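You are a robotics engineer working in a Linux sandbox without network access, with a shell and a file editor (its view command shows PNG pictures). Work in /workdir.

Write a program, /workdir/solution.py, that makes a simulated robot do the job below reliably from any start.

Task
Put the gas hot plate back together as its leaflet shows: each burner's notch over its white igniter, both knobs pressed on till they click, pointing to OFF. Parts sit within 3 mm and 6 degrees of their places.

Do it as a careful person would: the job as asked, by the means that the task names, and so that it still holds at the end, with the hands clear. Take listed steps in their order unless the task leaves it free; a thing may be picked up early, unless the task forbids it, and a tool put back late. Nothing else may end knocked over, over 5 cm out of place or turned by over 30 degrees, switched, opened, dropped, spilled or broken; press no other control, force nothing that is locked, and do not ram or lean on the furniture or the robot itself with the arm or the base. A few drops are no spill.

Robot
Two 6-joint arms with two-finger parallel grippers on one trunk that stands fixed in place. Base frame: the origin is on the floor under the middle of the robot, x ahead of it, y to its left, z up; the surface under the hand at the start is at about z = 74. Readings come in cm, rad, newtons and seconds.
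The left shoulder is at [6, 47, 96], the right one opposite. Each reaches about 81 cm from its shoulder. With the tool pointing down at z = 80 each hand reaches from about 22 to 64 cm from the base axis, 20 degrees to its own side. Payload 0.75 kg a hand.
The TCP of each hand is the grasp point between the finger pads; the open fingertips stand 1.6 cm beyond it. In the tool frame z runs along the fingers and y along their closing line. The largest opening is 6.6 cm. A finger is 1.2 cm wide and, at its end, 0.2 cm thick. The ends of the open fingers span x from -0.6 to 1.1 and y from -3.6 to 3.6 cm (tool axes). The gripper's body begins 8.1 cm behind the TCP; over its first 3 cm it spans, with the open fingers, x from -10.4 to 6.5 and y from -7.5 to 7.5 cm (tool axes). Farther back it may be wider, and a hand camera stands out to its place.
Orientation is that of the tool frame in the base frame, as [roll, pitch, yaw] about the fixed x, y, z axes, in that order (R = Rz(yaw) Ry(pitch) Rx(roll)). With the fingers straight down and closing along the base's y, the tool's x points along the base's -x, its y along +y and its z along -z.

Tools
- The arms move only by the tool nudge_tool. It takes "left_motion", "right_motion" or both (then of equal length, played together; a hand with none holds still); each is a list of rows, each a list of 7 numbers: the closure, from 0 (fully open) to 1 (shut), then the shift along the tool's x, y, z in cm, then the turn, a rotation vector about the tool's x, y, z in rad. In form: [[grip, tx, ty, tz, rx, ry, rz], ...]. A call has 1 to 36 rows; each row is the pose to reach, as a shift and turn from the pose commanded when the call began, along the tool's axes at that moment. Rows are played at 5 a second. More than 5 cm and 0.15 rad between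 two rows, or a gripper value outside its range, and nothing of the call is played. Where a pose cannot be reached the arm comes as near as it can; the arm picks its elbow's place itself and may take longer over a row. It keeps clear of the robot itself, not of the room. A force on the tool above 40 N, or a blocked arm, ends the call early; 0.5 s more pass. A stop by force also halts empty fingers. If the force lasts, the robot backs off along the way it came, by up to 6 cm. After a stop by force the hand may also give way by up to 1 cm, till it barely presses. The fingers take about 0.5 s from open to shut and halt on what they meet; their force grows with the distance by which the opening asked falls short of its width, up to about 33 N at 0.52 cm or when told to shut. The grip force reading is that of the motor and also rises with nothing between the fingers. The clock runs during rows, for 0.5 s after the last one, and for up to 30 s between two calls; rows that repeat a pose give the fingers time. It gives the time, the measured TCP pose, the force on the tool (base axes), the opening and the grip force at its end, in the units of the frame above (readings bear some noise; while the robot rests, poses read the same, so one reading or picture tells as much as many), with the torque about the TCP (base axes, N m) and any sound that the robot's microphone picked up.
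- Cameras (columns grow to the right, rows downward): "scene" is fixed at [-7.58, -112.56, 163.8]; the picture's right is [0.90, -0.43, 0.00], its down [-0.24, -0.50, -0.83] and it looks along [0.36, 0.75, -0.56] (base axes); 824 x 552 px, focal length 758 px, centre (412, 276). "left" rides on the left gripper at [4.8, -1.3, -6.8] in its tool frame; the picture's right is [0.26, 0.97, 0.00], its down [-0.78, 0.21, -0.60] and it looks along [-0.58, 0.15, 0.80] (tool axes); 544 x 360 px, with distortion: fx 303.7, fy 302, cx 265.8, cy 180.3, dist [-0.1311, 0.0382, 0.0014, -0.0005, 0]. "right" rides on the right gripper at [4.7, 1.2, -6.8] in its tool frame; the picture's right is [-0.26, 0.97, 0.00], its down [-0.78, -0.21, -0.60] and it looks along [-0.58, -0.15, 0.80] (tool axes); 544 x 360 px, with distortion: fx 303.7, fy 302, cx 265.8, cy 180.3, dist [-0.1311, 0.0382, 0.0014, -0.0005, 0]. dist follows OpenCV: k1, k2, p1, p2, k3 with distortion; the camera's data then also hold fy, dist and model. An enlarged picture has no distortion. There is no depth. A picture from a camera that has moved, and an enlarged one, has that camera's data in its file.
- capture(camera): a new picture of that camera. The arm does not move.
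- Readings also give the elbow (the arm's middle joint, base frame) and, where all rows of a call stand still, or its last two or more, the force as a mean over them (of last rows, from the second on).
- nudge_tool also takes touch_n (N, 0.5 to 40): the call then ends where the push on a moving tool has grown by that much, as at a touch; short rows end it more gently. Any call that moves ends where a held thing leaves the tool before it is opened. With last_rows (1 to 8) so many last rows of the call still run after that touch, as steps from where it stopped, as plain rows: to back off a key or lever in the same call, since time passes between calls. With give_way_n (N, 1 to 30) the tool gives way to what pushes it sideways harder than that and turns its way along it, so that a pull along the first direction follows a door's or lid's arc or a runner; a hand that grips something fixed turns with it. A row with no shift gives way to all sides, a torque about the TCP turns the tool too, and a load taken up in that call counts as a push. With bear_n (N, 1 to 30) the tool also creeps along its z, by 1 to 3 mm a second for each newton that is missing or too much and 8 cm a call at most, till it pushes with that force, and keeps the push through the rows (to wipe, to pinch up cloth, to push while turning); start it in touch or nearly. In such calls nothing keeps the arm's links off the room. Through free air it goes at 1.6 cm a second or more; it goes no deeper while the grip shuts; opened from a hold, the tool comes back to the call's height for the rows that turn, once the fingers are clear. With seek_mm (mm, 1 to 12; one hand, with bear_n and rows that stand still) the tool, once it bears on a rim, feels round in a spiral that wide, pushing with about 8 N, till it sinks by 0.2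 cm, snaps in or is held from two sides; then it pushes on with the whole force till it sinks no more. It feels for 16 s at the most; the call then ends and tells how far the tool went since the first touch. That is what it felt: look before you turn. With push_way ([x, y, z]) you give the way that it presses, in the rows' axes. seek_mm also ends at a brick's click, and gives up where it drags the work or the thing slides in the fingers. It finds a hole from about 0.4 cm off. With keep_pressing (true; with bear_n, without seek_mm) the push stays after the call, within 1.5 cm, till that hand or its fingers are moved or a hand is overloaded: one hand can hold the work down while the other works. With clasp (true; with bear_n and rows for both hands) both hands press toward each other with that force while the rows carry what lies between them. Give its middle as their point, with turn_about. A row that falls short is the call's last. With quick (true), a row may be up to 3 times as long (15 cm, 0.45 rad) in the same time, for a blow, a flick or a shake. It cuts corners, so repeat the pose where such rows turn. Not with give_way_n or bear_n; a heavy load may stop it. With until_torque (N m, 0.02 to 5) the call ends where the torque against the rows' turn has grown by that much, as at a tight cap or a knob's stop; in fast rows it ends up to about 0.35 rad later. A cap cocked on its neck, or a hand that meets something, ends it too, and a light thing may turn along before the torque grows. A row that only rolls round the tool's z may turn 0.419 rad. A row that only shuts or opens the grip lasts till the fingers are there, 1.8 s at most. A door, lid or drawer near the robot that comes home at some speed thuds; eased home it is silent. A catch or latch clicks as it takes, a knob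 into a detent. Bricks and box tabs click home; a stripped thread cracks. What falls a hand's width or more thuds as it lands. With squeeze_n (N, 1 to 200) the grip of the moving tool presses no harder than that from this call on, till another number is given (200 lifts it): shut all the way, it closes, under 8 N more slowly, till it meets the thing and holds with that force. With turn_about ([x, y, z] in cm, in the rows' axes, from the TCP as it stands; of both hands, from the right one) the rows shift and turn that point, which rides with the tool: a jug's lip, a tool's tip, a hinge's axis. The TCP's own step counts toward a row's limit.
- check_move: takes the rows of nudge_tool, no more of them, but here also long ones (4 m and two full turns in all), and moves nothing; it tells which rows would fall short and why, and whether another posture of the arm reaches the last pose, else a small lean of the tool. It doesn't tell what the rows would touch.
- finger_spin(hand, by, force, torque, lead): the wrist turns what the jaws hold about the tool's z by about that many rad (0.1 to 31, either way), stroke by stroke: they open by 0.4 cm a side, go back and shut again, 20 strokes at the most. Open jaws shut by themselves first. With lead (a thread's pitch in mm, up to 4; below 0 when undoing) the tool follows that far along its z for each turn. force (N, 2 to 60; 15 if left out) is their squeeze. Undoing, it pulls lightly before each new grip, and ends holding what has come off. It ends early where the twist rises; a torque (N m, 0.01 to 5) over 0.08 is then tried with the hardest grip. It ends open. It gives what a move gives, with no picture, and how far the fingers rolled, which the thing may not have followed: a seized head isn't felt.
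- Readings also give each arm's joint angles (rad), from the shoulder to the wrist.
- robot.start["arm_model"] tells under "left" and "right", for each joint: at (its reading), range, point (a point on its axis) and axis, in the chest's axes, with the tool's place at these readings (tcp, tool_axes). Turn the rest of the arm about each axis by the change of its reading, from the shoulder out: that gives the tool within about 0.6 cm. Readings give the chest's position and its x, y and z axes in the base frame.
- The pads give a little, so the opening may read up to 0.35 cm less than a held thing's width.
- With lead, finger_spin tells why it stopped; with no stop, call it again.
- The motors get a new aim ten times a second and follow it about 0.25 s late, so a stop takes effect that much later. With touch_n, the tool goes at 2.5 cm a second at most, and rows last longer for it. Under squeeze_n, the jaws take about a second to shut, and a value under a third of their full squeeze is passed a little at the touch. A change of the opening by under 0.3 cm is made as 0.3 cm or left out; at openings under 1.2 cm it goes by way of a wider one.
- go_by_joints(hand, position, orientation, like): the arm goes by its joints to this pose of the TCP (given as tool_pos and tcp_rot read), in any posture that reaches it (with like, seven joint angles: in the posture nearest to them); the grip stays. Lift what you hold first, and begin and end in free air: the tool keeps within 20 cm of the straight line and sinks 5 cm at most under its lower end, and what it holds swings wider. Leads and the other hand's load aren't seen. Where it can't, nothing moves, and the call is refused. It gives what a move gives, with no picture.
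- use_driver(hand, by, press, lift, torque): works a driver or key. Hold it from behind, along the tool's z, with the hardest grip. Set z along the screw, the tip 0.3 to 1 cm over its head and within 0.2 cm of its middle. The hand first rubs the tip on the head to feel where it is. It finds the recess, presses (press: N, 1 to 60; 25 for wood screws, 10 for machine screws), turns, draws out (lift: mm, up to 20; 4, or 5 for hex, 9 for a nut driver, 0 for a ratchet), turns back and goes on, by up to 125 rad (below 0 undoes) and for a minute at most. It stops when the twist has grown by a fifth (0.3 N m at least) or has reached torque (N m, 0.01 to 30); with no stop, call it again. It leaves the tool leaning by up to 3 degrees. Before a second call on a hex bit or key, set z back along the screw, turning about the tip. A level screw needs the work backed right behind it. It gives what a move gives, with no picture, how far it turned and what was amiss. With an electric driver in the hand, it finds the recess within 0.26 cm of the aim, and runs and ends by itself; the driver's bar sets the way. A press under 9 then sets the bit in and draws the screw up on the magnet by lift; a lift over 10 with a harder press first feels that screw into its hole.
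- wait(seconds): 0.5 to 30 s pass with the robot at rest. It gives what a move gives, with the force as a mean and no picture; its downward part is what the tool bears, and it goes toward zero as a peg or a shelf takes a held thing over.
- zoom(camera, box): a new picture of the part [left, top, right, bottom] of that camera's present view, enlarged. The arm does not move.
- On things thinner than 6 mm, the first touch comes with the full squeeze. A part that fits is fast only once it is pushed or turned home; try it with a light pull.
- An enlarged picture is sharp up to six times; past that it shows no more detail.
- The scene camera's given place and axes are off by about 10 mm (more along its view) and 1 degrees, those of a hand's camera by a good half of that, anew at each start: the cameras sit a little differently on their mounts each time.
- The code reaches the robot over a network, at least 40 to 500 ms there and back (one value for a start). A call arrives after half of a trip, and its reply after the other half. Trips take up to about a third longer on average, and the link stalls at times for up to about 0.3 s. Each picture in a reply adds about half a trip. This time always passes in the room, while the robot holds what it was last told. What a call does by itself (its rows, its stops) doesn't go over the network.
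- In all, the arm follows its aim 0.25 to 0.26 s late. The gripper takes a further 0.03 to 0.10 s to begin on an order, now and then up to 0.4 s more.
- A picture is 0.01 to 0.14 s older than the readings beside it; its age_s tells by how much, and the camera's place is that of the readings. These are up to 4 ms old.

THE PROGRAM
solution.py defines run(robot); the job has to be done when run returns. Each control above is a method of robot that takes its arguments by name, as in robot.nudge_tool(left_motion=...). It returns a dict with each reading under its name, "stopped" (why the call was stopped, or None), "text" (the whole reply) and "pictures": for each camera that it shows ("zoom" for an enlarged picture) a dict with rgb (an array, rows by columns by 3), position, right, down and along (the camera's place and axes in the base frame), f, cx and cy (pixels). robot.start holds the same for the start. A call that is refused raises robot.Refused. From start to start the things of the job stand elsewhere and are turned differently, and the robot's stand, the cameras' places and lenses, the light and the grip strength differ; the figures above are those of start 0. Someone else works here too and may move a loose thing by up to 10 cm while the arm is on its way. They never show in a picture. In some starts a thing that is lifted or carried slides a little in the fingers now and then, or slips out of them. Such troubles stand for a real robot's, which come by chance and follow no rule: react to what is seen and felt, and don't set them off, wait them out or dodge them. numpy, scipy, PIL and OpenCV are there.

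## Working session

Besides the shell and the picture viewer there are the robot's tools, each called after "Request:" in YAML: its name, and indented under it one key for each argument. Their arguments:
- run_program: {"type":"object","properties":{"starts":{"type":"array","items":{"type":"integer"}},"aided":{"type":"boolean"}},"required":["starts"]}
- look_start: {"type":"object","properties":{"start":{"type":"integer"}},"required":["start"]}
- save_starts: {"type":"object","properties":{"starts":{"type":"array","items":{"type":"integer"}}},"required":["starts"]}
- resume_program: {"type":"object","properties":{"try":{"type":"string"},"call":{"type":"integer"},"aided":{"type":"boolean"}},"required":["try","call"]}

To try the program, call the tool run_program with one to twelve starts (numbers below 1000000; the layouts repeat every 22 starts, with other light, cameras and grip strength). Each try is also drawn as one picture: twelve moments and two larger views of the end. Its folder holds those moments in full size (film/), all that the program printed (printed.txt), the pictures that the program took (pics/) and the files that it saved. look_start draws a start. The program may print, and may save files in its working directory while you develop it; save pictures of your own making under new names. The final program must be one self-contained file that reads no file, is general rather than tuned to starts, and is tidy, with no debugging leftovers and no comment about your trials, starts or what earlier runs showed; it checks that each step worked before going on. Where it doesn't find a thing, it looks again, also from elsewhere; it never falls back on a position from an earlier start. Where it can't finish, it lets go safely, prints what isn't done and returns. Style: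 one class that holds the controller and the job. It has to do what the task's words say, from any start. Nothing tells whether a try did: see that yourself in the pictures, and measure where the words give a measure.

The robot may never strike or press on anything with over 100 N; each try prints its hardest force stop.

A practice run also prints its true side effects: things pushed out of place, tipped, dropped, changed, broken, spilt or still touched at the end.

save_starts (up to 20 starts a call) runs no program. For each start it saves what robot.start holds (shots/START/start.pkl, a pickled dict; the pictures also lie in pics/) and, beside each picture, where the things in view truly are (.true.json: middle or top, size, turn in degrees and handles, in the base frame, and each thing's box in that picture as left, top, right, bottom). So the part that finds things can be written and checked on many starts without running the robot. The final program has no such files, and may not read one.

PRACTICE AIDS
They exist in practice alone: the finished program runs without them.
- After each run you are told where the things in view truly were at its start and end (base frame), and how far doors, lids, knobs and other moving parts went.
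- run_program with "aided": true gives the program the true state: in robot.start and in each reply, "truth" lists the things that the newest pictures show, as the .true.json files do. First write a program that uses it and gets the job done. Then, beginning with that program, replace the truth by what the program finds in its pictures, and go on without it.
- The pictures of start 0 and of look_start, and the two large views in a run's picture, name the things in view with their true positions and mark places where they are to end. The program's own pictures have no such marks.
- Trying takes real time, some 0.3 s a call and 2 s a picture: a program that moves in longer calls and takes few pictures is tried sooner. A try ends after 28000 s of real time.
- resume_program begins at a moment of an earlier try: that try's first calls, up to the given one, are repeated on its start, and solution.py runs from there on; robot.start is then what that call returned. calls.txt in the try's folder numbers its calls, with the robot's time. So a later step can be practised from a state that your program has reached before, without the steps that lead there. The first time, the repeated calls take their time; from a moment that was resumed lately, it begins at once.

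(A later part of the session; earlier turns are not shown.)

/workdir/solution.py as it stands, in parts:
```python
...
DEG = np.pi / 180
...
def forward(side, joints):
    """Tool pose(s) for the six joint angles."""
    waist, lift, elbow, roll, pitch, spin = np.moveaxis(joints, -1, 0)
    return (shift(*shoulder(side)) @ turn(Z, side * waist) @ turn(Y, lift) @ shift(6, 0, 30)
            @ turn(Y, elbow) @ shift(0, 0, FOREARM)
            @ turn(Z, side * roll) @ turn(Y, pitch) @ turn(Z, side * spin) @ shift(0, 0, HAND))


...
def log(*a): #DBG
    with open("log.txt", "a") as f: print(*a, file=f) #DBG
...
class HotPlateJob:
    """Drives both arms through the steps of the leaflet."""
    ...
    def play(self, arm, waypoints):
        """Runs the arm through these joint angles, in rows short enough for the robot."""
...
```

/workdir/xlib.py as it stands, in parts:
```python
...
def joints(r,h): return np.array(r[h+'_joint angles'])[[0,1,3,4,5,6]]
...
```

```bash
cd /workdir; cat harness.py p1.py s1.py s2.py lib.py lg.sh e6.py summ.py x4.py; python summ.py
```

```text
import glob,json,pickle,time,sys
exec(''.join(open(f).read() for f in sorted(glob.glob('/workdir/src/[a-e]_*.py'))))
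np.set_printoptions(precision=2,suppress=True,linewidth=170)
NAMES={"burner knob": (KNOB, 90), "drip pan": (PAN, 0), "large burner": (LARGE_BURNER, -90), "small burner": (SMALL_BURNER, -90), "large burner cap": (LARGE_CAP, 0), "small burner cap": (SMALL_CAP, 0), "burner grate": (GRATE, 0)}
def truth_of(s):
    T={}
    for f in glob.glob(f'shots/{s}/pics/*.true.json'):
        for t in json.load(open(f))['things']: T[(t['name'],tuple(t['centre']))]=t
    return list(T.values())
def true_pose(t):
    kind,d=NAMES[t['name']]
    tilt = t["tilt"] * DEG * (1 if kind is GRATE else -1)
    return kind, shift(*t["centre"]) @ turn(Y, tilt) @ turn(Z, (t["yaw"] + d) * DEG) @ shift(0, 0, -kind.height / 2)
def make(s):
    job=HotPlateJob(Record(start=pickle.load(open(f'shots/{s}/start.pkl','rb'))))
    for t in truth_of(s):
        if t['name']=='gas hot plate':
            job.plate=shift(t['centre'][0],t['centre'][1],80.8)@turn(Z,(t['yaw']+90)*DEG)
        elif t['name'] in NAMES:
            kind,pose=true_pose(t)
            job.parts.append(Record(kind=kind,pose=pose,clicked=False))
    job.board=job.board_under_plate()
    return job
exec(open('harness.py').read())
L=[]
def log(*a): L.append(a)
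for s in map(int,sys.argv[1:]):
    job=make(s); out=[]; t=time.time()
    for seat in job.seats:
        free=[p for p in job.parts if p.kind is seat.kind and all(o.part is not p for o in job.seats)]
        if not free: out.append('??'); continue
        seat.part=part=min(free,key=lambda p:norm((p.pose-job.plate@seat.pose)[:3,3]))
        txt=''
        for k in range(3):
            try: arm,g,grasp,spot=job.plan(part,seat,4+5*k)
            except Trouble: txt+='INF'; break
            txt+=f"{L[-1][0].split()[2]}{arm.name[0]}"+('s' if g is not part.kind.grips[0] else '')+f"L{np.arcsin(grasp[2,0])/DEG:.0f}"
            if spot is None:
                tools,c=job.seat_costs(arm,seat,grasp[None],g.opening,job.room(part)); T=tools[c.argmin(),0]
                txt+=f"t{tilt_of(T@inv(grasp))/DEG:.0f}".replace('t0','')+f"e{job.solve(arm,T)[2]:.2f}"; break
            part.pose=spot; txt+='>'
        out.append(txt); part.pose=job.plate@seat.pose
    print(s,' '.join(out),f'{time.time()-t:.0f}s',flush=True)
from lib import *
import sys
rows=[]
for f in sys.argv[1:]:
    d=load_survey(f); print(f,len(d.views),[v.pose[:3,3].round() .tolist() for v in d.views])
    best=np.full(MAP_X.shape,np.inf); mos=np.zeros(MAP_X.shape+(3,),np.float32)
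    for v in d.views:
        c,seen=from_above(v,d.plate[2,3]-4.6); dist=np.where(seen,distance_from(v.pose),np.inf)
        m=dist<best; mos[m]=c[m]; best=np.minimum(best,dist)
    rows.append(mos[20:290,40:600][::-1,::-1,::-1])
im=np.vstack([np.hstack(rows[i:i+2]) for i in range(0,len(rows),2)])
cv2.imwrite('v/a.png',np.uint8(im))
from lib import *
import sys
NAMES={"burner knob": (KNOB, 90), "drip pan": (PAN, 0), "large burner": (LARGE_BURNER, -90), "small burner": (SMALL_BURNER, -90), "large burner cap": (LARGE_CAP, 0), "small burner cap": (SMALL_CAP, 0), "burner grate": (GRATE, 0)}
for f in sys.argv[1:]:
    d=load_survey(f); t0=time.time(); plate=d.plate
    board=find_board(d.views,plate); tb=[t for t in d.truth if t['name']=='hot plate board'][0]
    print(f,'board',board[:2,3],round(yaw_of(board)/DEG),tb['centre'][:2],tb['yaw'],f'{time.time()-t0:.1f}s')
    area=(beyond_board(board,np.dstack([MAP_X,MAP_Y,0*MAP_X]))<4)&(heights_of(PLATE_BODY,plate,23)==0)
    for kind in (GRATE,PAN,LARGE_BURNER,SMALL_BURNER,LARGE_CAP,SMALL_CAP,KNOB):
        ev=mosaic(d.views,board[2,3]+0.65*kind.height,plate)@TINTS[kind.material]
        out=[]
        for spot in best_matches(ev,kind.shape,kind.material,DEG*np.arange(0,90,4) if kind is GRATE else [0],4,area):
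            r=recognise(kind,shift(0,0,board[2,3])@spot,d.views,[(PLATE,plate)])
            T=[t for t in d.truth if t['name'] in NAMES and norm(np.array(t['centre'][:2])-spot[:2,3])<2.5]
            ok=T and NAMES[T[0]['name']][0] is kind
            txt=f"{r.score:.2f}"
            if ok and r.score:
                t=T[0]; c=(r.pose@shift(0,0,kind.height/2))[:3,3]
                txt+=f"*d{norm(c-t['centre']):.1f} t{tilt_of(r.pose)/DEG:.0f}/{t['tilt']}"+(f" y{((yaw_of(r.pose)/DEG-t['yaw']-NAMES[t['name']][1])+180/kind.turns)%(360/kind.turns)-180/kind.turns:.0f}" if kind.turns<5 else '')
            out.append(txt)
        print('  ',kind.name,' | '.join(out),f'{time.time()-t0:.0f}s')
import glob
exec(''.join(open(f).read() for f in sorted(glob.glob('/workdir/src/[a-d]_*.py'))))
import pickle,json,time
from mont import mont
np.set_printoptions(precision=2,suppress=True,linewidth=170)
def mklens(p): return Record(focal=np.array([p['f'],p.get('fy',p['f'])]),centre=np.array([p['cx'],p['cy']])-0.5,distortion=np.array(p.get('dist',np.zeros(5)),float))
def readT(r,h):
    T=shift(*r[h+'_tool_pos']);T[:3,:3]=Rotation.from_euler('xyz',r[h+'_tcp_rot']).as_matrix();return T
def draw(view,items,scale=1,others=()):
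    im=cv2.resize((255*(np.float32(view.image)[...,::-1]/255.)**0.7).astype(np.uint8),None,fx=scale,fy=scale,interpolation=cv2.INTER_CUBIC)
    im[~cv2.resize(view.free.astype(np.uint8),im.shape[1::-1],interpolation=0).astype(bool),0]//=2
    for k,(shape,pose) in enumerate(items):
        e=outline(shape,pose,view,[it for j,it in enumerate(items) if j!=k]+list(others))
        if len(e.points):
          for p in (pixels_of(view,apply(pose,e.points))+0.5)*scale-0.5: cv2.circle(im,tuple(np.round(p*16).astype(int)),10,[(0,255,0),(255,255,0),(255,0,255)][k%3],-1,cv2.LINE_AA,4)
    return im
KINDS={k.name:k for k,_ in STEPS}
def load_fit(f):
    d=Record(**pickle.load(open(f,'rb'))); d.kind=KINDS[d.kind]
    d.near=[(PLATE if n=='plate' else KINDS[n].shape,p) for n,p in d.near]
    vs=[]
    for v in d.views:
        im=np.float32(cv2.imdecode(v['png'],1))
        vs.append(Record(image=im,lens=v['lens'],pose=v['pose'],mount=v['mount'],width=v['width'],free=np.unpackbits(v['free'])[:im.shape[0]*im.shape[1]].reshape(im.shape[:2]).astype(bool)))
    d.views=vs; return d
def load_survey(f):
    d=Record(**pickle.load(open(f,'rb')))
    d.views=[Record(image=(im:=np.float32(cv2.imdecode(v['png'],1))),lens=v['lens'],pose=v['pose'],mount=v['mount'],width=v['width'],free=np.unpackbits(v['free'])[:im.shape[0]*im.shape[1]].reshape(im.shape[:2]).astype(bool)) for v in d.views]
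    return d
#!/bin/bash
# compact log: lg.sh run from to [exclude]
awk "/$2/,/$3/" runs/$1*/log.txt | grep -v "${4:-plate view}" | sed 's/ err \[.*//' | awk '{$1=$1};1' | cut -c1-${5:-110} | paste -sd'|'
from lib import *
import sys
ims=[]
for f in sys.argv[2:]:
    d=load_fit(f); v=d.views[-1]; pose=d.found.pose
    e=outline(d.kind.shape,pose,v,d.near)
    px,ac,_=edge_pixels(v.lens,inv(v.pose)@pose,e)
    sc=v.lens.focal[0]/np.median(apply(inv(v.pose)@pose,e.points)[:,2])
    off,st=find_edges(v.image,px,ac,e.mix,np.clip(.08*sc,2,40))
    ok=(np.abs(off)<max(.9,.045*sc))&(st>3)
    c=px.mean(0); r=max(np.abs(px-c).max()+12,40); S=480/(2*r)
    M=np.float32([[S,0,240-S*c[0]],[0,S,240-S*c[1]]])
    im=cv2.warpAffine((255*(v.image[...,::-1]/255.)**0.7).astype(np.uint8),M,(480,480),flags=cv2.INTER_CUBIC)
    for p,o in zip((px-c)*S+240,ok): cv2.circle(im,tuple(np.round(p*16).astype(int)),20,(0,255,0) if o else (0,0,255),-1,cv2.LINE_AA,4)
    cv2.putText(im,f[-7:-4]+' %.2f'%ok.mean(),(4,18),0,.6,(255,255,0),2); ims.append(im)
n=int(sys.argv[1])
while len(ims)%n: ims.append(0*ims[0])
cv2.imwrite('v/a.png',np.vstack([np.hstack(ims[i:i+n]) for i in range(0,len(ims),n)]))
import json,glob,pickle,sys
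ab={'gas hot plate':'HP','drip pan':'pan','large burner':'LB','small burner':'SB','large burner cap':'LC','small burner cap':'SC','burner grate':'gr','burner knob':'kn','hot plate board':'bd'}
for s in list(range(24)):
    T={}
    for f in glob.glob(f'shots/{s}/pics/*.true.json'):
        for t in json.load(open(f))['things']:
            T[(t['name'],tuple(t['centre']))]=t
    o=[]
    for k in sorted(T):
        t=T[k]
        o.append(f"{ab.get(t['name'],t['name'])}({t['centre'][0]:.0f},{t['centre'][1]:.0f}"+(f",y{t['yaw']:.0f}" if t['name'] in('gas hot plate',) else '')+(f",T{t['tilt']}" if t['tilt'] else '')+")")
    d=pickle.load(open(f'shots/{s}/start.pkl','rb'))
    print(s,' '.join(o),'z',[t['foot_top_z'][0] for t in T.values() if t['name']=='gas hot plate'], d['chest position'])
def run(robot):
    job=HotPlateJob(robot); arm=job.arms[0]; arm.opening=0
    def F(): return np.round(job.state[arm.name+'_ft_force']).astype(int).tolist()
    def line(q,step):
        job.play(arm,list(np.linspace(arm.aim,q,2+int(np.abs(q-arm.aim).max()/step))[1:]))
    q0=arm.joints.copy(); log("RES",q0,arm.width,F())
    for k in range(5):
        q=arm.aim.copy(); q[1]=q0[1]-0.22
        try: line(q,0.008); log("RES raised",arm.joints,F()); break
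        except Stopped: log("RES raise STOP",arm.joints,F())
    else: return
    def posture(e): 
        q=q0.copy(); q[2]=e; q[1]=q0[1]-(e-q0[2])/2-0.22; q[4]=q0[4]-(e-q0[2])/2; return q
    def attempt(name,f):
        try: f(); log("RES",name,"ok",arm.joints[1:3].round(2),F())
        except Stopped: log("RES",name,"STOP",arm.joints[1:3].round(2),F())
    for step in (0.008,0.04):
      for ds,de in ((1,1),(-1,-1),(0,1),(1,0),(0,-1),(-1,0),(1,1),(-1,1),(1,-1),(-1,-1)):
        q=arm.aim.copy(); q[1]+=ds*5*DEG; q[2]+=de*3*DEG
        attempt(f"step {step} {ds} {de}",lambda:line(q,step))
    for step in (0.008,0.04):
        attempt(f"in {step}",lambda:line(posture(1.3),step))
        attempt(f"out {step}",lambda:line(posture(0.85),step))
0 gr(58,-38) gr(62,25,T5) kn(31,-7,T29) kn(37,-8) pan(41,-43) pan(45,28) HP(56,-5,y-89) bd(50,-5) LB(34,14) LC(35,5) SB(36,-28) SC(35,-14) z [75.2] [0.0, -0.02, 96.01]
1 gr(63,-47) gr(64,26) kn(40,-12) kn(47,-9) pan(42,-47) pan(47,25) HP(62,-11,y-91) bd(56,-11) LB(38,8,T24) LC(44,-0) SB(57,-35) SC(44,-22) z [75.2] [-0.0, 0.0, 96.0]
2 gr(53,-38,T5) gr(56,44,T5) kn(28,-8,T31) kn(30,-1) pan(34,-31) pan(36,37) HP(53,3,y-90) bd(47,3) LB(35,22) LC(34,9) SB(35,-16) SC(35,-8) z [75.2] [-0.01, 0.0, 96.0]
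3 gr(66,32) gr(67,-29,T5) kn(36,-5,T35) kn(43,-5) pan(44,35) pan(46,-35) HP(61,-1,y-90) bd(55,-1) LB(38,18) LC(43,9) SB(40,-22) SC(40,-12) z [75.2] [-0.01, -0.02, 96.02]
4 gr(51,31) gr(56,-36) kn(27,2,T27) kn(28,-4,T35) pan(34,30) pan(38,-39) HP(53,-6,y-89) bd(47,-6) LB(34,13) LC(34,4) SB(32,-28) SC(29,-17) z [75.2] [0.01, -0.0, 96.01]
5 gr(55,35) gr(56,-39,T5) kn(33,4) kn(34,-4) pan(32,37) pan(33,-34) HP(53,1,y-89) bd(46,1) LB(34,19) LC(34,11) SB(32,-18) SC(31,-10) z [75.2] [0.01, -0.0, 96.0]
6 gr(66,-37) gr(68,30) kn(38,0,T28) kn(39,-9) pan(45,-35) pan(47,37) HP(63,-4,y-91) bd(57,-4) LB(52,21) LC(42,18) SB(39,-24) SC(44,-15) z [75.2] [-0.02, 0.0, 96.01]
7 gr(52,40,T5) gr(57,-34) kn(27,10,T32) kn(31,-4) pan(36,36) pan(40,-31) HP(53,-2,y88) bd(46,1) LB(34,20) LC(34,11) SB(34,-18) SC(34,-10) z [75.2] [0.01, 0.01, 96.0]
8 gr(56,24) gr(57,-47,T5) kn(33,-13) kn(44,19) pan(35,-44) pan(38,31) HP(54,-7,y-90) bd(47,-7) LB(33,12) LC(36,3) SB(42,-34) SC(31,-27) z [75.2] [-0.0, -0.01, 95.99]
9 gr(54,-36) gr(54,35,T5) kn(27,17,T30) kn(27,-5,T30) pan(33,36) pan(38,-42) HP(52,-5,y-90) bd(46,-5) LB(59,21) LC(29,6) SB(34,-5) SC(28,-26,T39) soap dispenser leaflet(77,-2) z [75.2] [-0.0, 0.0, 96.0]
10 gr(62,40) gr(62,-37,T5) kn(32,-17,T28) kn(36,4) pan(36,-32) pan(36,41) HP(57,3,y-90) bd(50,3) LB(46,29) LC(36,11) SB(57,-22) SC(34,-4) z [75.2] [-0.01, 0.0, 96.01]
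11 gr(58,29) gr(63,-34,T5) kn(31,3,T32) kn(32,-6,T32) pan(37,33) pan(41,-45) HP(56,-5,y-89) bd(50,-5) LB(35,13) LC(38,5) SB(37,-26) SC(41,-15) z [75.2] [-0.02, -0.0, 96.02]
12 gr(54,28) gr(57,-37) kn(32,-9) kn(49,15) pan(33,-44) pan(33,32) HP(53,-8,y-89) bd(46,-8) LB(34,13) LC(32,0) SB(30,-28) SC(35,-20) z [75.2] [-0.01, 0.01, 96.01]
13 gr(60,27,T5) gr(61,-48) kn(33,-19,T27) kn(43,-30) pan(39,-50) pan(42,23) HP(58,-12,y-88) bd(52,-12) LB(39,6) LC(36,-4) SB(37,-31) SC(40,-18) z [75.2] [-0.0, -0.01, 96.01]
14 gr(60,-48) gr(60,23) kn(36,-12) kn(44,-42) pan(39,26) pan(40,-54) HP(58,-14,y-91) bd(51,-14) LB(35,7) LC(40,-4) SB(37,-37) SC(41,-23) z [75.2] [0.02, 0.01, 95.99]
15 gr(53,-43,T5) gr(60,38,T5) kn(31,3,T30) kn(41,-1) pan(35,-42) pan(37,29) HP(56,-3,y-91) bd(50,-3) LB(38,15) LC(38,7) SB(42,-31) SC(33,-11) z [75.2] [0.0, -0.01, 95.99]
16 gr(61,28) gr(61,-44,T4) kn(36,-16) kn(37,-2) pan(36,-44) pan(38,32) HP(56,-4,y-89) bd(50,-4) LB(38,14) LC(38,5) SB(56,-30) SC(38,-23) z [75.2] [0.0, 0.0, 95.99]
17 gr(58,-22) gr(59,49,T5) kn(31,13,T29) kn(33,4) pan(40,47) pan(42,-24) HP(56,9,y-91) bd(50,9) LB(36,29) LC(40,20) SB(33,-10) SC(38,-3) z [75.2] [-0.01, 0.01, 96.0]
18 gr(58,31) gr(58,-46) kn(50,18) kn(53,-32) pan(37,-38) pan(40,30) HP(56,-7,y-91) bd(50,-7) LB(34,11) LC(38,3) SB(33,-26) SC(39,-18) z [75.2] [0.01, -0.01, 96.0]
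19 gr(51,44) gr(56,-32,T5) kn(27,0,T31) kn(52,31) pan(32,41) pan(37,-29) HP(52,8,y-90) bd(46,8) LB(35,28) LC(34,14) SB(28,-11) SC(34,1) z [75.2] [0.01, -0.0, 95.99]
20 gr(59,20) gr(59,-52) kn(35,-8) kn(55,-34) pan(38,-46) pan(44,21) HP(57,-11,y-90) bd(51,-11) LB(38,8) LC(39,-1) SB(33,-29,T30) SC(40,-18) z [75.2] [0.0, 0.02, 96.0]
21 gr(59,-24) gr(60,35) kn(36,8) kn(48,-18) pan(41,-30) pan(45,44) HP(58,6,y-92) bd(52,6) LB(35,31) LC(34,15) SB(39,-13) SC(38,-5) z [75.2] [0.02, -0.0, 96.0]
22 gr(58,-38) gr(62,25,T5) kn(31,-7,T29) kn(37,-8) pan(41,-43) pan(45,28) HP(56,-5,y-89) bd(50,-5) LB(34,14) LC(35,5) SB(36,-28) SC(35,-14) z [75.2] [-0.0, 0.0, 96.0]
23 gr(63,-47) gr(64,26) kn(40,-12) kn(47,-9) pan(42,-47) pan(47,25) HP(62,-11,y-91) bd(56,-11) LB(38,8,T24) LC(44,-0) SB(57,-35) SC(44,-22) z [75.2] [0.01, 0.01, 96.0]
```

View /workdir/start0/pics/000_scene.png

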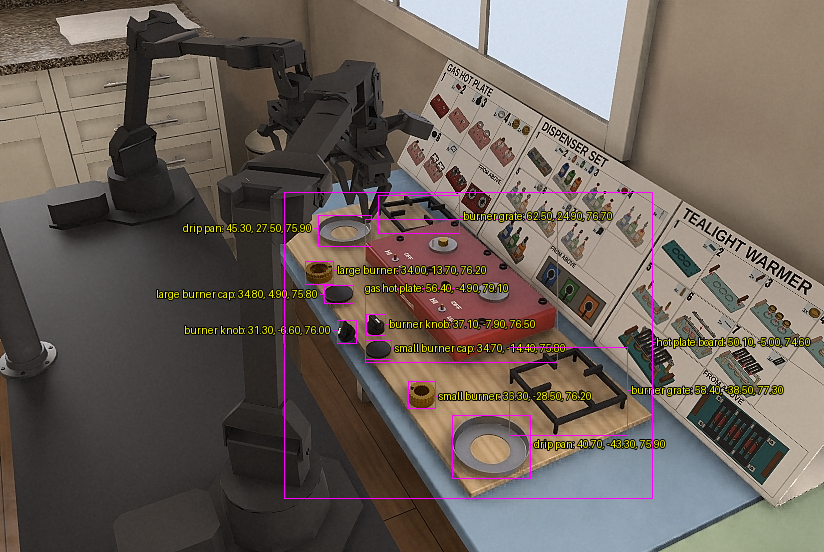

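```bash
cd /workdir; for s in 7 11; do echo "--- $s"; grep -v "plate view" runs/025_start$s/log.txt | cut -c1-170 | head -70; done
```

```text
--- 7
mount left [-0.158 -0.45  -0.365  0.002 -0.001 -0.004] 1.0
mount right [ 0.403  0.432 -1.01  -0.001 -0.001 -0.003] 0.99
calibrated [54.13 -1.47 80.87] 178.38 rms [0.66 0.58 0.59 0.32 0.59 0.47] 18
   [-0.28  0.03  0.4  -1.07 -0.75 -3.08] [-0.   -0.    0.09]
   [-0.45 -0.07 -0.08  2.98 -2.3   2.64] [ 0.    0.01 -0.09]
   SURVEY 1 12
   found grate 0.96 [52.5 40.9 74.7] tilt 5 yaw 7
   found grate 0.94 [ 58.1 -33.8  75.4] tilt 0 yaw 80
   found drip pan 1.00 [36.2 36.7 75.4] tilt 0 yaw 0
   found drip pan 0.99 [ 40.8 -30.6  75.4] tilt 1 yaw 5
   found large burner 0.76 [34.2 20.4 75.3] tilt 2 yaw 138
   found small burner 0.86 [ 34.3 -17.4  75.4] tilt 4 yaw -142
   found large cap 0.77 [34.3 11.4 75.2] tilt 4 yaw -1
   found small cap 1.00 [34.3 -9.8 75.3] tilt 2 yaw -0
   found knob 0.84 [28.1  9.8 75. ] tilt 31 yaw 119
   found knob 0.65 [31.9 -4.2 75.6] tilt 4 yaw 123
== knob 9.5 605.1
      [fit1] knob 0.98 165 n1 [31.83 -4.04 75.15] tilt 0.2 yaw 113.5
      [fit2] knob 0.98 165 n1 [31.83 -4.04 75.15] tilt 0.0 yaw 113.1
      seat error [30.52 -6.3  -5.88] tilt 0.0 yaw -65.3
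   plan cost 4.9 right w3.4 lean 31 None [inf inf 7.1 4.9]
      [fit3] knob 1.00 84 n1 [31.86 -4.06 75.16] tilt 0.0 yaw 113.3
      [fit4] knob 1.00 80 n1 [31.89 -3.98 75.32] tilt 0.0 yaw 113.2
      settle 0 miss 0.06 h 0.13 err [-0.05  0.41 -0.16 -0.01  0.06 -0.24]
      lower 0.02 [-0.2  -0.14  0.07] [-5.9, -17.6, 4.6]
      lower -0.18 [-0.14 -0.07 -0.  ] [-4.7, -10.8, 6.9]
   at grasp [-0.042  0.15  -0.023 -0.007  0.003  0.003]
   width 3.04
      [fit5] knob 1.00 53 n1 [31.96 -3.74 78.39] tilt 0.2 yaw 111.9
      held width 3.04 [ 0.046 -0.009  0.05  -0.008  0.004  0.014]
   place tip 0 [ 0.62  0.91  0.99 -0.26  0.77 -2.79]
      [fit6] knob 1.00 56 n1 [ 62.06 -11.13  85.6 ] tilt 0.3 yaw 178.4
      held width 3.04 [ 0.046 -0.01   0.045 -0.007  0.003  0.012]
      plate 0.95 164 [-0.027 -0.061 -0.016 -0.    -0.     0.001]
      [fit7] knob 1.00 56 n1 [ 62.2  -11.16  83.11] tilt 0.1 yaw 178.3
      held width 3.04 [ 0.048 -0.009  0.042 -0.008  0.003  0.012]
      plate 0.81 109 [-0.063 -0.059  0.088 -0.     0.     0.001]
      settle 0 miss 0.05 h 0.10 err [-0.    0.18  0.05  0.05 -0.23 -0.08]
      lower -0.08 [-0.04  0.06  0.08] [0.6, 0.1, 5.0]
      lower -0.28 [-0.01  0.05  0.06] [1.6, 1.1, 7.7]
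      press -0.58 [0.01 0.05 0.04] [-3.1, -1.1, 9.8]
      press -0.88 [0.06 0.03 0.02] [2.9, 2.3, 14.5]
      press -1.18 [0.07 0.04 0.02] [-1.3, 0.0, 16.9]
      press -1.48 [0.08 0.04 0.01] [-4.4, -2.7, 18.6]
      press -1.78 [ 0.1   0.04 -0.  ] [-9.6, -5.7, 20.4]
      press -2.08 [0.12 0.07 0.  ] [-15.1, -9.3, 23.8]
      press -2.38 [ 0.16  0.1  -0.03] [-13.2, -6.5, 26.1]
      heard: snap
      press -2.68 [ 0.19  0.09 -0.15] [-14.4, -7.7, 27.5]
      plate 0.92 243 [-0.156 -0.114 -0.047 -0.    -0.     0.003]
      [fit8] knob 1.00 76 n1 [ 62.36 -11.06  80.99] tilt 0.4 yaw 177.5
      seat error [-0.01 -0.01  0.02] tilt 0.4 yaw -1.1
== knob -9.5 712.8
      [fit9] knob 0.84 155 n1 [28.25 10.04 74.61] tilt 32.0 yaw 112.8
      [fit10] knob 0.85 155 n1 [28.28 10.05 74.59] tilt 32.5 yaw 112.8
      seat error [34.47 -1.28 -6.43] tilt 32.5 yaw -65.6
   plan cost 11.8 left w1.2 lean 40 [42.25 22.  ] [inf inf inf inf]
      [fit11] knob 0.67 58 n3 [28.36  9.9  74.66] tilt 32.5 yaw 112.8
      [fit12] knob 0.66 55 n3 [28.35  9.9  74.7 ] tilt 32.5 yaw 112.7
      settle 0 miss 0.87 h 0.84 err [ 0.04  1.43  0.24 -0.1  -0.05  0.36]
      [fit13] knob 0.78 62 n3 [28.32  9.92 74.73] tilt 32.2 yaw 112.1
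      settle 1 miss 0.80 h 1.00 err [-0.05  1.38  0.5  -0.47 -0.54 -0.74]
      [fit14] knob 0.74 57 n3 [28.29  9.9  74.75] tilt 32.2 yaw 112.4
      settle 2 miss 0.84 h 1.26 err [-0.41  1.27  0.98 -0.77 -0.96 -0.71]
      [fit15] knob 0.78 61 n1 [28.27  9.9  74.76] tilt 32.2 yaw 112.2
      settle 3 miss 0.91 h 1.20 err [-0.4   1.02  1.32 -0.71 -1.13 -0.58]
      [fit16] knob 0.79 62 n1 [28.26  9.9  74.8 ] tilt 32.2 yaw 112.1
      settle 4 miss 0.93 h 1.10 err [-0.29  1.09  1.16 -0.35 -0.95 -0.34]
      [fit17] knob 0.80 66 n1 [28.24  9.89 74.83] tilt 32.2 yaw 112.1
      settle 5 miss 0.79 h 0.96 err [-0.    1.37  0.47 -0.49 -0.45 -0.3 ]
--- 11
mount left [ 0.036 -0.291  0.266 -0.003  0.001  0.003] 1.0
mount right [-0.201 -0.463  0.2    0.002 -0.    -0.   ] 1.0
calibrated [55.01 -4.7  80.87] 1.45 rms [0.91 0.77 0.64 0.72 0.78 0.51] 17
   [-1.69 -0.39  0.42  4.    2.52  0.33] [ 0.02  0.12 -0.04]
   [-0.24 -0.04  0.17  1.68  1.11 -1.04] [-0.02 -0.12  0.04]
   SURVEY 1 11
   found grate 0.97 [57.4 29.5 75.3] tilt 1 yaw 88
   found grate 0.95 [ 62.3 -33.3  74.7] tilt 5 yaw 6
   found drip pan 0.87 [ 40.1 -44.6  75.3] tilt 1 yaw 0
   found large burner 0.65 [33.9 13.4 75.3] tilt 3 yaw -56
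   found small burner 0.80 [ 36.2 -25.7  75.2] tilt 3 yaw 179
   found large cap 1.00 [37.4  4.9 75.4] tilt 2 yaw 0
   found small cap 0.84 [ 36.2 -25.6  75.2] tilt 2 yaw 0
   found knob 0.86 [31.3  3.1 75.3] tilt 32 yaw 99
== knob 9.5 760.1
      [fit1] knob 0.87 135 n1 [31.28  3.15 74.96] tilt 31.0 yaw 108.7
      [fit2] knob 0.87 134 n1 [31.28  3.15 74.96] tilt 30.9 yaw 108.8
      seat error [-15.22  -1.05  -6.06] tilt 30.9 yaw 107.3
   plan cost 1.6 left w1.2 lean 16 None [1.6 5.2 inf 5. ]
      [fit3] knob 0.98 84 n1 [31.19  3.04 74.97] tilt 30.9 yaw 108.7
      [fit4] knob 0.96 86 n1 [31.19  3.03 74.99] tilt 31.0 yaw 108.6
      settle 0 miss 0.22 h 0.27 err [-0.07  0.05  0.59 -0.08 -0.54 -0.26]
      [fit5] knob 0.98 85 n1 [31.18  2.97 75.06] tilt 31.0 yaw 108.6
      settle 1 miss 0.02 h -0.10 err [ 0.05 -0.2   0.38 -0.12 -0.16  0.16]
      lower 0.28 [-0.27  0.42 -0.01] [-5.4, 16.7, 5.4]
      lower 0.08 [-0.15  0.36 -0.14] [-5.6, 18.3, 5.2]
   at grasp [ 0.378 -0.079  0.162 -0.002  0.009  0.005]
   width 1.09
      [fit6] knob 0.81 44 n1 [31.21  2.72 77.9 ] tilt 30.8 yaw 108.4
      held width 1.09 [-0.342  0.027 -0.048 -0.001 -0.013 -0.004]
   place tip 0 [ 0.92  0.83  1.03 -0.33  1.07 -2.14]
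      [fit7] knob 0.80 41 n1 [46.26  4.55 85.65] tilt 0.5 yaw 0.7
      held width 1.09 [-0.313  0.011 -0.123 -0.009 -0.02   0.007]
      plate 0.94 226 [ 0.029 -0.012  0.088  0.001  0.     0.   ]
      [fit8] knob 0.86 43 n8 [46.27  4.57 83.25] tilt 8.6 yaw 1.6
      held width 1.09 [-0.138  0.012 -0.187 -0.011 -0.169  0.007]
      plate 0.91 174 [ 0.062 -0.041  0.117  0.001  0.     0.   ]
      settle 0 miss 0.30 h 0.26 err [-0.08 -0.04  0.27  0.08 -0.47 -0.1 ]
      [fit9] knob 0.86 43 n1 [46.57  4.53 83.27] tilt 0.4 yaw 1.5
      held width 1.09 [-0.133  0.006 -0.213 -0.011 -0.163  0.009]
      plate 0.93 186 [0.059 0.013 0.131 0.001 0.    0.   ]
      settle 1 miss 0.08 h 0.21 err [ 0.03  0.18  0.05 -0.06 -0.07 -0.04]
      [fit10] knob 0.86 43 n1 [46.54  4.6  83.2 ] tilt 0.4 yaw 1.6
      held width 1.09 [-0.13   0.006 -0.214 -0.011 -0.166  0.01 ]
      plate 0.93 184 [ 0.041 -0.042  0.108  0.001  0.    -0.   ]
      settle 2 miss 0.06 h 0.17 err [ 0.11  0.2  -0.05 -0.32  0.05  0.11]
      lower -0.02 [ 0.   -0.21  1.06] [-1.2, -4.2, 16.9]
      lower -0.84 [ 0.11 -0.2   0.99] [-4.8, 2.2, 19.8]
   NOT IN
   place tip 0 [ 0.97  0.79  1.17 -0.52  0.94 -1.95]
      [fit11] knob 0.89 41 n1 [46.21  4.58 85.22] tilt 2.0 yaw 1.1
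      held width 1.09 [-0.234  0.002 -0.237  0.005 -0.189  0.022]
      plate 0.96 211 [ 0.046 -0.036  0.073  0.001  0.     0.   ]
      [fit12] knob 0.89 42 n1 [46.54  4.48 83.31] tilt 0.4 yaw 1.9
      held width 1.09 [-0.239  0.003 -0.234  0.004 -0.188  0.02 ]
      plate 0.97 195 [ 0.058 -0.033  0.086  0.     0.     0.001]
      settle 0 miss 0.08 h 0.30 err [ 0.06  0.15  0.41 -0.38 -0.43  0.09]
      [fit13] knob 0.89 42 n1 [46.48  4.51 83.09] tilt 0.2 yaw 1.6
      held width 1.09 [-0.242  0.003 -0.232  0.002 -0.188  0.018]
      plate 0.93 186 [ 0.021 -0.039  0.096  0.     0.     0.001]
      settle 1 miss 0.04 h 0.07 err [-0.03  0.05  0.11 -0.13 -0.17  0.04]
      lower 0.04 [-0.04  0.    0.24] [-2.3, 2.9, 7.0]
      lower -0.16 [-0.04 -0.02  0.2 ] [0.4, -4.1, 8.8]
      lower -0.36 [-0.05 -0.03  0.16] [1.1, -3.0, 10.0]
      lower -0.56 [-0.05 -0.04  0.14] [-4.2, 3.9, 10.9]
      lower -0.76 [-0.05 -0.04  0.13] [-5.6, 4.1, 13.4]
      lower -0.78 [-0.05 -0.04  0.12] [-4.9, 5.7, 12.2]
      press -1.08 [-0.02 -0.04  0.1 ] [-5.2, 5.6, 16.3]
      press -1.38 [ 0.1  -0.07  0.07] [-8.5, 7.6, 17.2]
      heard: snap
```

```bash
cd /workdir; awk '/== grate/,0' runs/025_start1/log.txt | grep -v "plate view" | cut -c1-170 | head -60; echo; awk '/== grate/,0' runs/025_start20/log.txt | grep -v "plate view\|fit" | cut -c1-150 | head -50
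```

```text
== grate 9.5 1632.6
      [fit100] grate 0.77 570 n1 [64.02 26.5  75.1 ] tilt 0.1 yaw 76.1
      [fit101] grate 0.76 560 n1 [64.02 26.5  75.1 ] tilt 0.0 yaw 76.1
      seat error [-0.61 27.53 -5.83] tilt 0.0 yaw -13.3
   plan cost 12.8 left w0.8 lean 13 [46.621 25.419] [14.6  inf]
      [fit102] grate 0.81 65 n1 [64.07 26.53 75.09] tilt 0.0 yaw 76.2
      [fit103] grate 0.86 74 n1 [64.04 26.57 75.07] tilt 0.0 yaw 76.1
      settle 0 miss 0.17 h 0.31 err [-0.11  0.07  0.47  0.12 -0.43 -0.14]
      [fit104] grate 0.85 62 n1 [64.03 26.59 75.08] tilt 0.0 yaw 76.1
      settle 1 miss 0.20 h -0.10 err [-0.02  0.37 -0.91  0.    0.46  0.06]
      [fit105] grate 0.85 62 n1 [64.1  26.59 75.1 ] tilt 0.0 yaw 76.1
      settle 2 miss 0.05 h 0.14 err [ 0.09 -0.01  0.3  -0.2  -0.16  0.31]
      lower 0.21 [ 0.13 -0.12  0.33] [6.6, -1.5, 4.9]
      lower 0.01 [ 0.04 -0.09 -0.01] [-1.1, 0.2, 4.6]
   at grasp [ 0.071 -0.057  0.029 -0.005  0.003  0.005]
   width 0.78
      [fit106] grate 0.96 50 n1 [63.67 26.69 76.72] tilt 2.2 yaw 75.6
      held width 0.78 [ 0.067  0.039 -0.096 -0.011 -0.016  0.005]
      settle 0 miss 0.10 h -0.11 err [-0.15 -0.28  0.31  0.23 -0.02 -0.36]
      lower 0.23 [ 0.05 -0.06  0.37] [2.3, -0.5, 2.3]
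      lower -0.02 [ 0.04 -0.1   0.1 ] [1.2, 0.1, 3.2]
      lower -0.22 [ 0.06 -0.1   0.  ] [8.1, -2.0, 6.4]
      [fit107] grate 0.98 730 n1 [46.74 25.25 75.22] tilt 0.1 yaw -1.1
      [fit108] grate 0.98 729 n1 [46.74 25.25 75.22] tilt 0.0 yaw -1.1
      seat error [-17.87  26.09  -5.7 ] tilt 0.0 yaw -0.4
   plan cost 6.4 left w0.8 lean 46 None [6.4 inf]
      [fit109] grate 0.92 240 n1 [46.72 25.32 75.25] tilt 0.1 yaw -1.1
      [fit110] grate 0.91 229 n1 [46.72 25.32 75.29] tilt 0.2 yaw -1.0
      settle 0 miss 0.17 h 0.36 err [-0.    0.19  0.54  0.22 -0.47 -0.01]
      [fit111] grate 0.90 224 n1 [46.69 25.32 75.28] tilt 0.2 yaw -1.1
      settle 1 miss 0.06 h 0.03 err [-0.07  0.08 -0.09 -0.05  0.22  0.23]
      lower 0.26 [-0.3  -0.07  0.18] [-5.7, 1.6, 5.6]
      lower 0.06 [-0.39 -0.05 -0.21] [-12.3, 2.4, 6.4]
   at grasp [-0.108  0.39   0.187 -0.007 -0.001 -0.008]
   width 0.78
      [fit112] grate 0.97 91 n1 [46.7  25.62 77.5 ] tilt 2.6 yaw -1.6
      held width 0.78 [ 0.075  0.032 -0.21   0.022 -0.013  0.025]
   place tip 0 [ 0.81  1.01  0.89 -0.83  0.76 -1.85]
      [fit113] grate 0.95 82 n1 [64.14 -0.69 83.51] tilt 2.4 yaw 89.9
      held width 0.78 [ 0.074  0.033 -0.206  0.033 -0.027  0.029]
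      plate 0.79 56 [ 0.024 -0.025 -0.024  0.     0.    -0.   ]
      [fit114] grate 0.96 70 n1 [64.23 -0.83 81.42] tilt 0.1 yaw 89.7
      held width 0.78 [ 0.069  0.033 -0.203  0.024 -0.017  0.015]
      plate 0.66 42 [ 0.038 -0.047  0.012 -0.    -0.    -0.   ]
      settle 0 miss 0.36 h -0.75 err [-0.08 -0.61  0.1   0.02 -0.67  0.23]
      [fit115] grate 0.82 68 n1 [64.42 -0.97 81.88] tilt 0.4 yaw 89.1
      held width 0.78 [ 0.049  0.032 -0.199  0.022 -0.012  0.021]
      plate 0.77 46 [ 0.099  0.034  0.028  0.    -0.    -0.   ]
      settle 1 miss 0.08 h -0.27 err [ 0.16 -0.39  0.46 -0.42 -0.22  0.56]
      [fit116] grate 0.97 72 n1 [64.16 -1.03 81.49] tilt 1.4 yaw 89.2
      held width 0.78 [ 0.066  0.03  -0.202  0.025 -0.024  0.025]
      plate 0.67 43 [ 0.041 -0.034  0.007 -0.    -0.    -0.   ]
      settle 2 miss 0.22 h -0.52 err [-0.19 -0.55  0.19 -0.09 -0.29  0.22]
      STOP stopped in row 7 (left hand): the force on the tool passed its limit at 40 N (the readings are from after the stop); the commanded pose is now the measured one
      STOP stopped in row 4 (left hand): the force on the tool passed its limit at 40 N (the readings are from after the stop); the commanded pose is now the measured one
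      STOP stopped in row 8 (left hand): the force on the tool passed its limit at 40 N (the readings are from after the stop); the commanded pose is now the measured one
      STOP stopped in row 4 (left hand): the force on the tool passed its limit at 40 N (the readings are from after the stop); the commanded pose is now the measured one
      STOP stopped in row 4 (left hand): the force on the tool passed its limit at 40 N (the readings are from after the stop); the commanded pose is now the measured one
      STOP stopped in row 4 (left hand): the force on the tool passed its limit at 40 N (the readings are from after the stop); the commanded pose is now the measured one
      STOP stopped in row 8 (left hand): the force on the tool passed its limit at 40 N (the readings are from after the stop); the commanded pose is now the measured one

== grate 9.5 1796.2
      seat error [ 0.14 21.52 -5.82] tilt 0.0 yaw -0.2
   plan cost 3.8 left w0.8 lean 43 None [3.8 inf]
      settle 0 miss 0.25 h 0.31 err [ 0.14  0.02  0.59  0.02 -0.5   0.27]
      settle 1 miss 0.08 h 0.11 err [ 0.04  0.01  0.18 -0.06 -0.1   0.23]
      lower 0.21 [-0.18 -0.08  0.27] [-3.1, 1.6, 5.8]
      lower 0.01 [-0.2  -0.08  0.  ] [-3.1, 1.4, 5.9]
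   at grasp [ 0.058  0.2    0.053 -0.003 -0.002 -0.001]
   width 0.78
      held width 0.75 [-0.082  0.028 -0.027 -0.018  0.018 -0.013]
   place tip 0 [0.62 0.94 0.97 0.75 0.88 1.81]
      held width 0.8 [-0.123  0.015 -0.016 -0.009  0.025 -0.019]
      plate 0.74 56 [ 0.004  0.028  0.008 -0.     0.    -0.   ]
      held width 0.75 [-0.117  0.013 -0.024 -0.008  0.016 -0.014]
      plate 0.73 58 [-0.03   0.007  0.008  0.     0.     0.   ]
      settle 0 miss 0.11 h -0.37 err [-0.05 -0.19 -0.3   0.05  0.3  -0.11]
      held width 0.75 [-0.126  0.014 -0.009 -0.01   0.027 -0.015]
      plate 0.74 60 [-0.009  0.02  -0.02  -0.    -0.    -0.   ]
      settle 1 miss 0.19 h -0.22 err [ 0.18 -0.41  0.55  0.35 -0.85 -0.28]
      held width 0.75 [-0.125  0.014 -0.014 -0.011  0.024 -0.012]
      plate 0.74 60 [-0.007  0.016 -0.022 -0.    -0.    -0.   ]
      settle 2 miss 0.17 h -0.42 err [ 0.06 -0.3  -0.16  0.03  0.1   0.3 ]
      held width 0.75 [-0.131  0.014 -0.004 -0.01   0.024 -0.015]
      plate 0.75 59 [-0.028  0.007  0.008  0.     0.    -0.   ]
      settle 3 miss 0.11 h -0.28 err [ 0.01 -0.34  0.25 -0.05 -0.38 -0.03]
      held width 0.75 [-0.135  0.016 -0.003 -0.01   0.021 -0.011]
      plate 0.73 59 [-0.027  0.011  0.01   0.     0.    -0.   ]
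      settle 4 miss 0.16 h -0.20 err [-0.06 -0.21  0.22  0.42 -0.36 -0.32]
      held width 0.75 [-0.131  0.013 -0.006 -0.01   0.028 -0.014]
      plate 0.76 60 [-0.008  0.009 -0.001 -0.     0.    -0.   ]
      settle 5 miss 0.09 h 0.03 err [ 0.05 -0.14  0.32  0.07 -0.22 -0.41]
      lower 0.1 [-0.02 -0.02  0.26] [-8.7, 7.6, 2.7]
      lower -0.1 [-0.03 -0.01  0.14] [-15.1, 12.7, 4.2]
      lower -0.3 [ 0.04 -0.08  0.09] [1.6, 1.8, 3.6]
      lower -0.5 [ 0.05 -0.09  0.07] [0.9, 0.6, 4.9]
      lower -0.7 [ 0.06 -0.1   0.  ] [-15.2, 13.3, 5.9]
      plate 0.91 192 [ 0.04   0.029 -0.006 -0.     0.    -0.002]
      seat error [ 0.   -0.12 -0.03] tilt 0.5 yaw 0.0
== grate -9.5 1924.2
      seat error [ -0.07 -31.08  -5.85] tilt 0.1 yaw -28.5
   plan cost 1.1 right w0.8 lean 13 None [inf 1.1]
      settle 0 miss 0.20 h 0.35 err [-0.03  0.45 -0.11 -0.31  0.31  0.17]
      settle 1 miss 0.10 h 0.12 err [-0.04  0.17 -0.06 -0.04 -0.06  0.13]
      lower 0.08 [-0.06  0.22  0.06] [0.6, 0.5, 4.6]
   at grasp [-0.14  -0.165 -0.089 -0.002 -0.002 -0.007]
   width 0.78
      held width 0.78 [ 0.06  -0.008  0.11   0.013 -0.008  0.002]
   place tip 0 [0.38 0.64 1.37 0.29 1.04 1.83]
      held width 0.78 [-0.026  0.003  0.065  0.013 -0.17  -0.008]
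      plate 0.90 85 [-0.018  0.073 -0.021  0.    -0.    -0.   ]
```

```bash
cd /workdir; (python p1.py 0 1 2 3 4 5 6 7 8 9 10 > /tmp/p1a.txt &  python p1.py 11 12 13 14 15 16 17 18 19 20 21 > /tmp/p1b.txt; wait); cat /tmp/p1a.txt /tmp/p1b.txt
```

```text
0 1.8lL28e1.18 0.5rL13e1.41 1.3lL21e1.09 0.7rL10e1.31 4.1lL31t3e0.94 3.7rL40e1.07 3.3lL34e0.97 2.0rL28e1.18 2.3lL25e1.02 1.2rL19e1.28 3s
1 9.0rL4>3.8rL46e0.94 0.9rL10e1.29 8.3lL41e0.68 0.8rL16e1.24 14.3lL16>9.7rL46t3e0.69 5.7rL19t6e0.93 8.7rL43t6e0.73 2.4rL31e1.12 13.3lL7>7.4lL46e0.78 1.5rL22e1.20 5s
2 1.0lL4e1.17 3.6rsL22e1.45 1.0lL18e1.41 1.0rL18e1.29 5.8lL19e1.14 4.4rL31e1.12 1.7lL22e1.21 2.3rL31e1.13 1.1lL19e1.38 1.5rL22e1.22 3s
3 4.5lsL34e1.16 1.0rL22e1.18 1.7lL27e1.06 1.4rL24e1.09 4.0lL40e0.95 3.2rL40e1.03 3.8lL40e1.00 3.4rL37e0.99 3.6lL28e0.98 2.5rL31e1.12 3s
4 5.7rL10>1.0lL22e1.20 3.5rsL22e1.27 1.1lL18e1.20 0.8rL18e1.42 4.3lL31e1.05 6.8rL31>0.8rL19e1.19 2.8lL28t3e1.07 1.8rL22e1.29 1.7lL25e1.18 1.2rL13e1.37 4s
5 0.8lL4e1.27 0.8rL10e1.27 1.5lL24e1.41 1.3rL21e1.35 1.6lL31e1.29 1.7rL22e1.05 1.8lL25e1.22 2.0rL28e1.18 1.2lL19e1.33 1.4rL19e1.23 3s
6 5.7lL25e0.85 2.4rL10e0.94 3.2lL39e0.96 1.4rL24e1.09 9.6lL46e0.83 2.9rL37e0.98 6.0lL43t6e0.90 3.4rL37e1.00 6.3lL34e0.79 2.8rL25e0.99 3s
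7 4.2rsL28e1.02 11.5lsL46e0.93 0.5rL10e1.39 0.9lL18e1.42 6.0lL46e0.80 4.0rL40e0.91 2.6rL28e1.34 2.5lL28e1.36 1.0rL7e1.44 1.3lL13e1.22 3s
8 2.9lL13e0.91 0.7rL10e1.55 1.2lL21e1.12 1.4rL24e1.43 4.7lL22t6e0.82 1.1rL22e1.32 3.1lL37e1.09 2.5rL28e1.38 2.4lL28e1.06 1.0rL13e1.38 3s
9 3.6lsL16e1.29 8.0lL31>1.3rL10e1.17 1.5lL24e1.32 0.9rL18e1.40 6.8lL19>1.7lL31e1.13 1.2rL16e1.18 2.8lL31e1.15 6.9rL46e1.44 1.6lL22e1.20 1.2rL7e1.32 4s
10 1.2lL7e1.21 5.2rL-20e1.11 1.2lL18e1.31 1.3rL21e1.13 5.6lL19t3e0.93 2.9rL31e0.90 2.2lL28e1.11 3.2rL37e1.03 1.5lL22e1.18 2.3rL28e1.04 3s
11 1.8lL19e1.02 1.8rL4e1.03 1.4lL24e1.13 0.7rL16e1.35 2.8lL37e1.01 6.5rL22>1.3rL25e1.14 3.2lL37e1.04 2.4rL28e1.20 2.5lL31e1.05 1.7rL19e1.21 4s
12 8.0lsL13>1.4lL28e1.12 0.6rL7e1.31 1.5lL24e1.16 1.7rL24e1.36 3.2lL37e1.04 3.5rL40e1.10 3.8lL28t6e1.01 2.4rL31e1.36 2.4lL31e1.15 1.1rL10e1.39 4s
13 4.8rsL37e1.15 1.8rL7e1.47 3.9lL41e0.91 0.8rL16e1.40 4.5rL40e0.89 6.7rL22>1.1rL22e1.19 4.2rL43e0.98 1.9rL25e1.23 6.4lL46e0.83 1.2rL16e1.30 4s
14 1.5rL28e1.10 1.3rL13e1.64 4.9lL41e0.85 0.6rL13e1.42 4.2rL40e0.90 3.6rL40e1.09 3.7rL40e1.01 2.8rL28e1.37 8.3lL46e0.74 1.2rL19e1.39 3s
15 3.0lsL22e1.30 1.3rL4e1.19 1.2lL21e1.14 1.3rL21e1.38 6.9lL37e0.99 1.6rL28e1.15 3.0lL34e1.03 2.1rL28e1.15 2.4lL25e1.09 1.7rL22e1.24 3s
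16 4.7lsL31e1.02 1.3rL7e1.28 1.3lL21e1.10 1.3rL21e1.37 4.2lL37e1.00 2.4rL31e1.05 3.1lL37e1.05 2.5rL22e1.01 2.3lL31e1.07 1.3rL19e1.19 3s
17 1.4lL19e1.63 2.9lL28e0.86 0.7lL16e1.38 2.1rL30e1.06 6.5lL22>1.0lL19e1.13 4.4rL40e0.87 2.8lL31e1.33 4.2rL43e1.00 1.4lL10e1.23 3.2rL37e1.00 3s
18 2.6lL22e0.98 0.5rL7e1.41 1.8lL27e1.07 0.9rL18e1.41 3.2lL40e1.00 3.0rL37e1.09 3.7lL40e1.00 2.5rL31e1.33 3.0lL34e1.09 1.1rL16e1.30 3s
19 0.7lL1e1.52 4.0lsL28e1.06 2.0lL27e1.41 1.1rL18e1.14 6.6lL4e0.79 3.7rL22t6e0.90 1.4lL16e1.29 3.8rL28t6e1.08 1.0lL7e1.43 1.8rL28e1.16 3s
20 3.2rsL25e1.18 2.5rL10e1.54 3.0lL36e0.97 0.9rL16e1.37 4.9rL40e0.88 3.9rL43e1.20 4.2rL43e0.99 2.2rL25e1.31 4.5lL46e0.92 1.1rL13e1.30 3s
21 0.9lL7e1.27 6.2rL10>1.6rL28e1.05 0.6lL13e1.28 1.8rL27e1.06 7.2lL28>1.4lL28e1.13 4.6rL40e0.93 2.2lL28e1.13 3.8rL40e0.98 1.5lL19e1.21 2.9rL34e1.00 4s
```

```bash
cd /workdir; cat > x4.py <<'EOF'
def run(robot):
    np.set_printoptions(precision=2, suppress=True, linewidth=170)
    job=HotPlateJob(robot); arm=job.arms[0]; arm.opening=0
    def F(): return np.round(job.state[arm.name+'_ft_force']).astype(int).tolist()
    def tau():
        T=forward(arm.side,arm.joints); J=[]
        for k in range(6):
            q=arm.joints.copy(); q[k]+=1e-5; U=forward(arm.side,q)
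            J.append(np.r_[(U-T)[:3,3]/100,Rotation.from_matrix(U[:3,:3]@T[:3,:3].T).as_rotvec()]/1e-5)
        return np.array(J)@np.r_[job.state[arm.name+'_ft_force'],job.state[arm.name+'_torque']]
    q0=arm.joints.copy(); log("RES",q0,arm.width,F(),tau())
    def step(name,d,rows=2):
        try:
            job.play(arm,list(np.linspace(arm.aim,arm.aim+DEG*np.array(d),rows+1)[1:])); ok='ok'
        except Stopped: ok='STOP'
        log("RES",name,ok,'q',(arm.joints-q0)/DEG,'aim-q',(arm.aim-arm.joints)/DEG,F(),'tau',tau())
    step('elbow',[0,0,-1,0,0,0])
    for k in range(3): step('both',[0,-1,-.5,0,0,0])
    for k in range(4): step('up',[0,-2.5,-.3,0,0,0],3)
    for k in range(2): step('wrist+',[0,0,0,0,1.5,0])
    for k in range(2): step('wrist-',[0,0,0,0,-1.5,0])
    for k in range(2): step('waist+',[1,0,0,0,0,0])
    for k in range(2): step('waist-',[-1,0,0,0,0,0])
    for k in range(4): step('down',[0,1,1,0,-1,0])
    for k in range(3): step('s-',[0,-1,0,0,0,0])
    for k in range(3): step('e-',[0,0,-1,0,0,0])
    for k in range(3): step('s+',[0,1,0,0,0,0])
EOF
cat src/*.py x4.py > solution.py
```

```text
(no output)
```

Request:
resume_program:
  try: "025_start1"
  call: 564

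```text
start 1: the program ran to its end; ended at 1842 s after 29 calls; force stops 2, the hardest at 40 N; side effects: hp grate big is still touched; hp grate big does not stay where it was left; picture: runs/030_start1/film.png
truly, at the start (base frame, cm): gas hot plate middle [62.1, -10.8, 79.1], turned -91.0 degrees; drip pan middle [46.9, 24.7, 75.9], turned -75.0 degrees; large burner middle [38.0, 7.7, 76.0], turned -115.0 degrees; large burner cap middle [44.0, -0.5, 75.8], turned -91.0 degrees; burner grate middle [64.2, 26.1, 77.3], turned -104.0 degrees; drip pan middle [41.6, -47.0, 75.9], turned 148.0 degrees; small burner middle [56.8, -35.3, 76.2], turned -175.0 degrees; small burner cap middle [43.6, -21.9, 75.8], turned -91.0 degrees; burner grate middle [62.8, -46.6, 77.3], turned 1.0 degrees; burner knob middle [47.1, -8.9, 76.5], turned 100.0 degrees; burner knob middle [40.0, -12.5, 76.5], turned -88.0 degrees; hot plate board middle [55.8, -10.7, 74.6], turned -91.0 degrees
truly, at the end (base frame, cm): gas hot plate middle [62.1, -10.8, 79.1], turned -91.0 degrees; drip pan middle [64.3, -1.5, 81.5], turned -22.0 degrees; large burner middle [64.3, -1.4, 82.4], turned -90.0 degrees; large burner cap middle [64.3, -1.4, 83.4], turned -52.0 degrees; burner grate middle [64.1, -2.7, 85.4], turned -94.0 degrees; drip pan middle [63.9, -20.4, 81.5], turned -14.0 degrees; small burner middle [63.9, -20.4, 82.4], turned -91.0 degrees; small burner cap middle [63.9, -20.3, 83.4], turned -40.0 degrees; burner grate middle [62.8, -46.6, 77.3], turned 1.0 degrees; burner knob middle [52.8, -20.1, 82.4], turned -91.0 degrees; burner knob middle [53.2, -1.1, 82.4], turned -91.0 degrees; hot plate board middle [55.8, -10.7, 74.6], turned -91.0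 degrees; soap dispenser leaflet middle [86.9, -7.0, 87.3], turned -90.0 degrees; hot plate leaflet middle [86.9, 35.5, 87.3], turned -90.0 degrees
```

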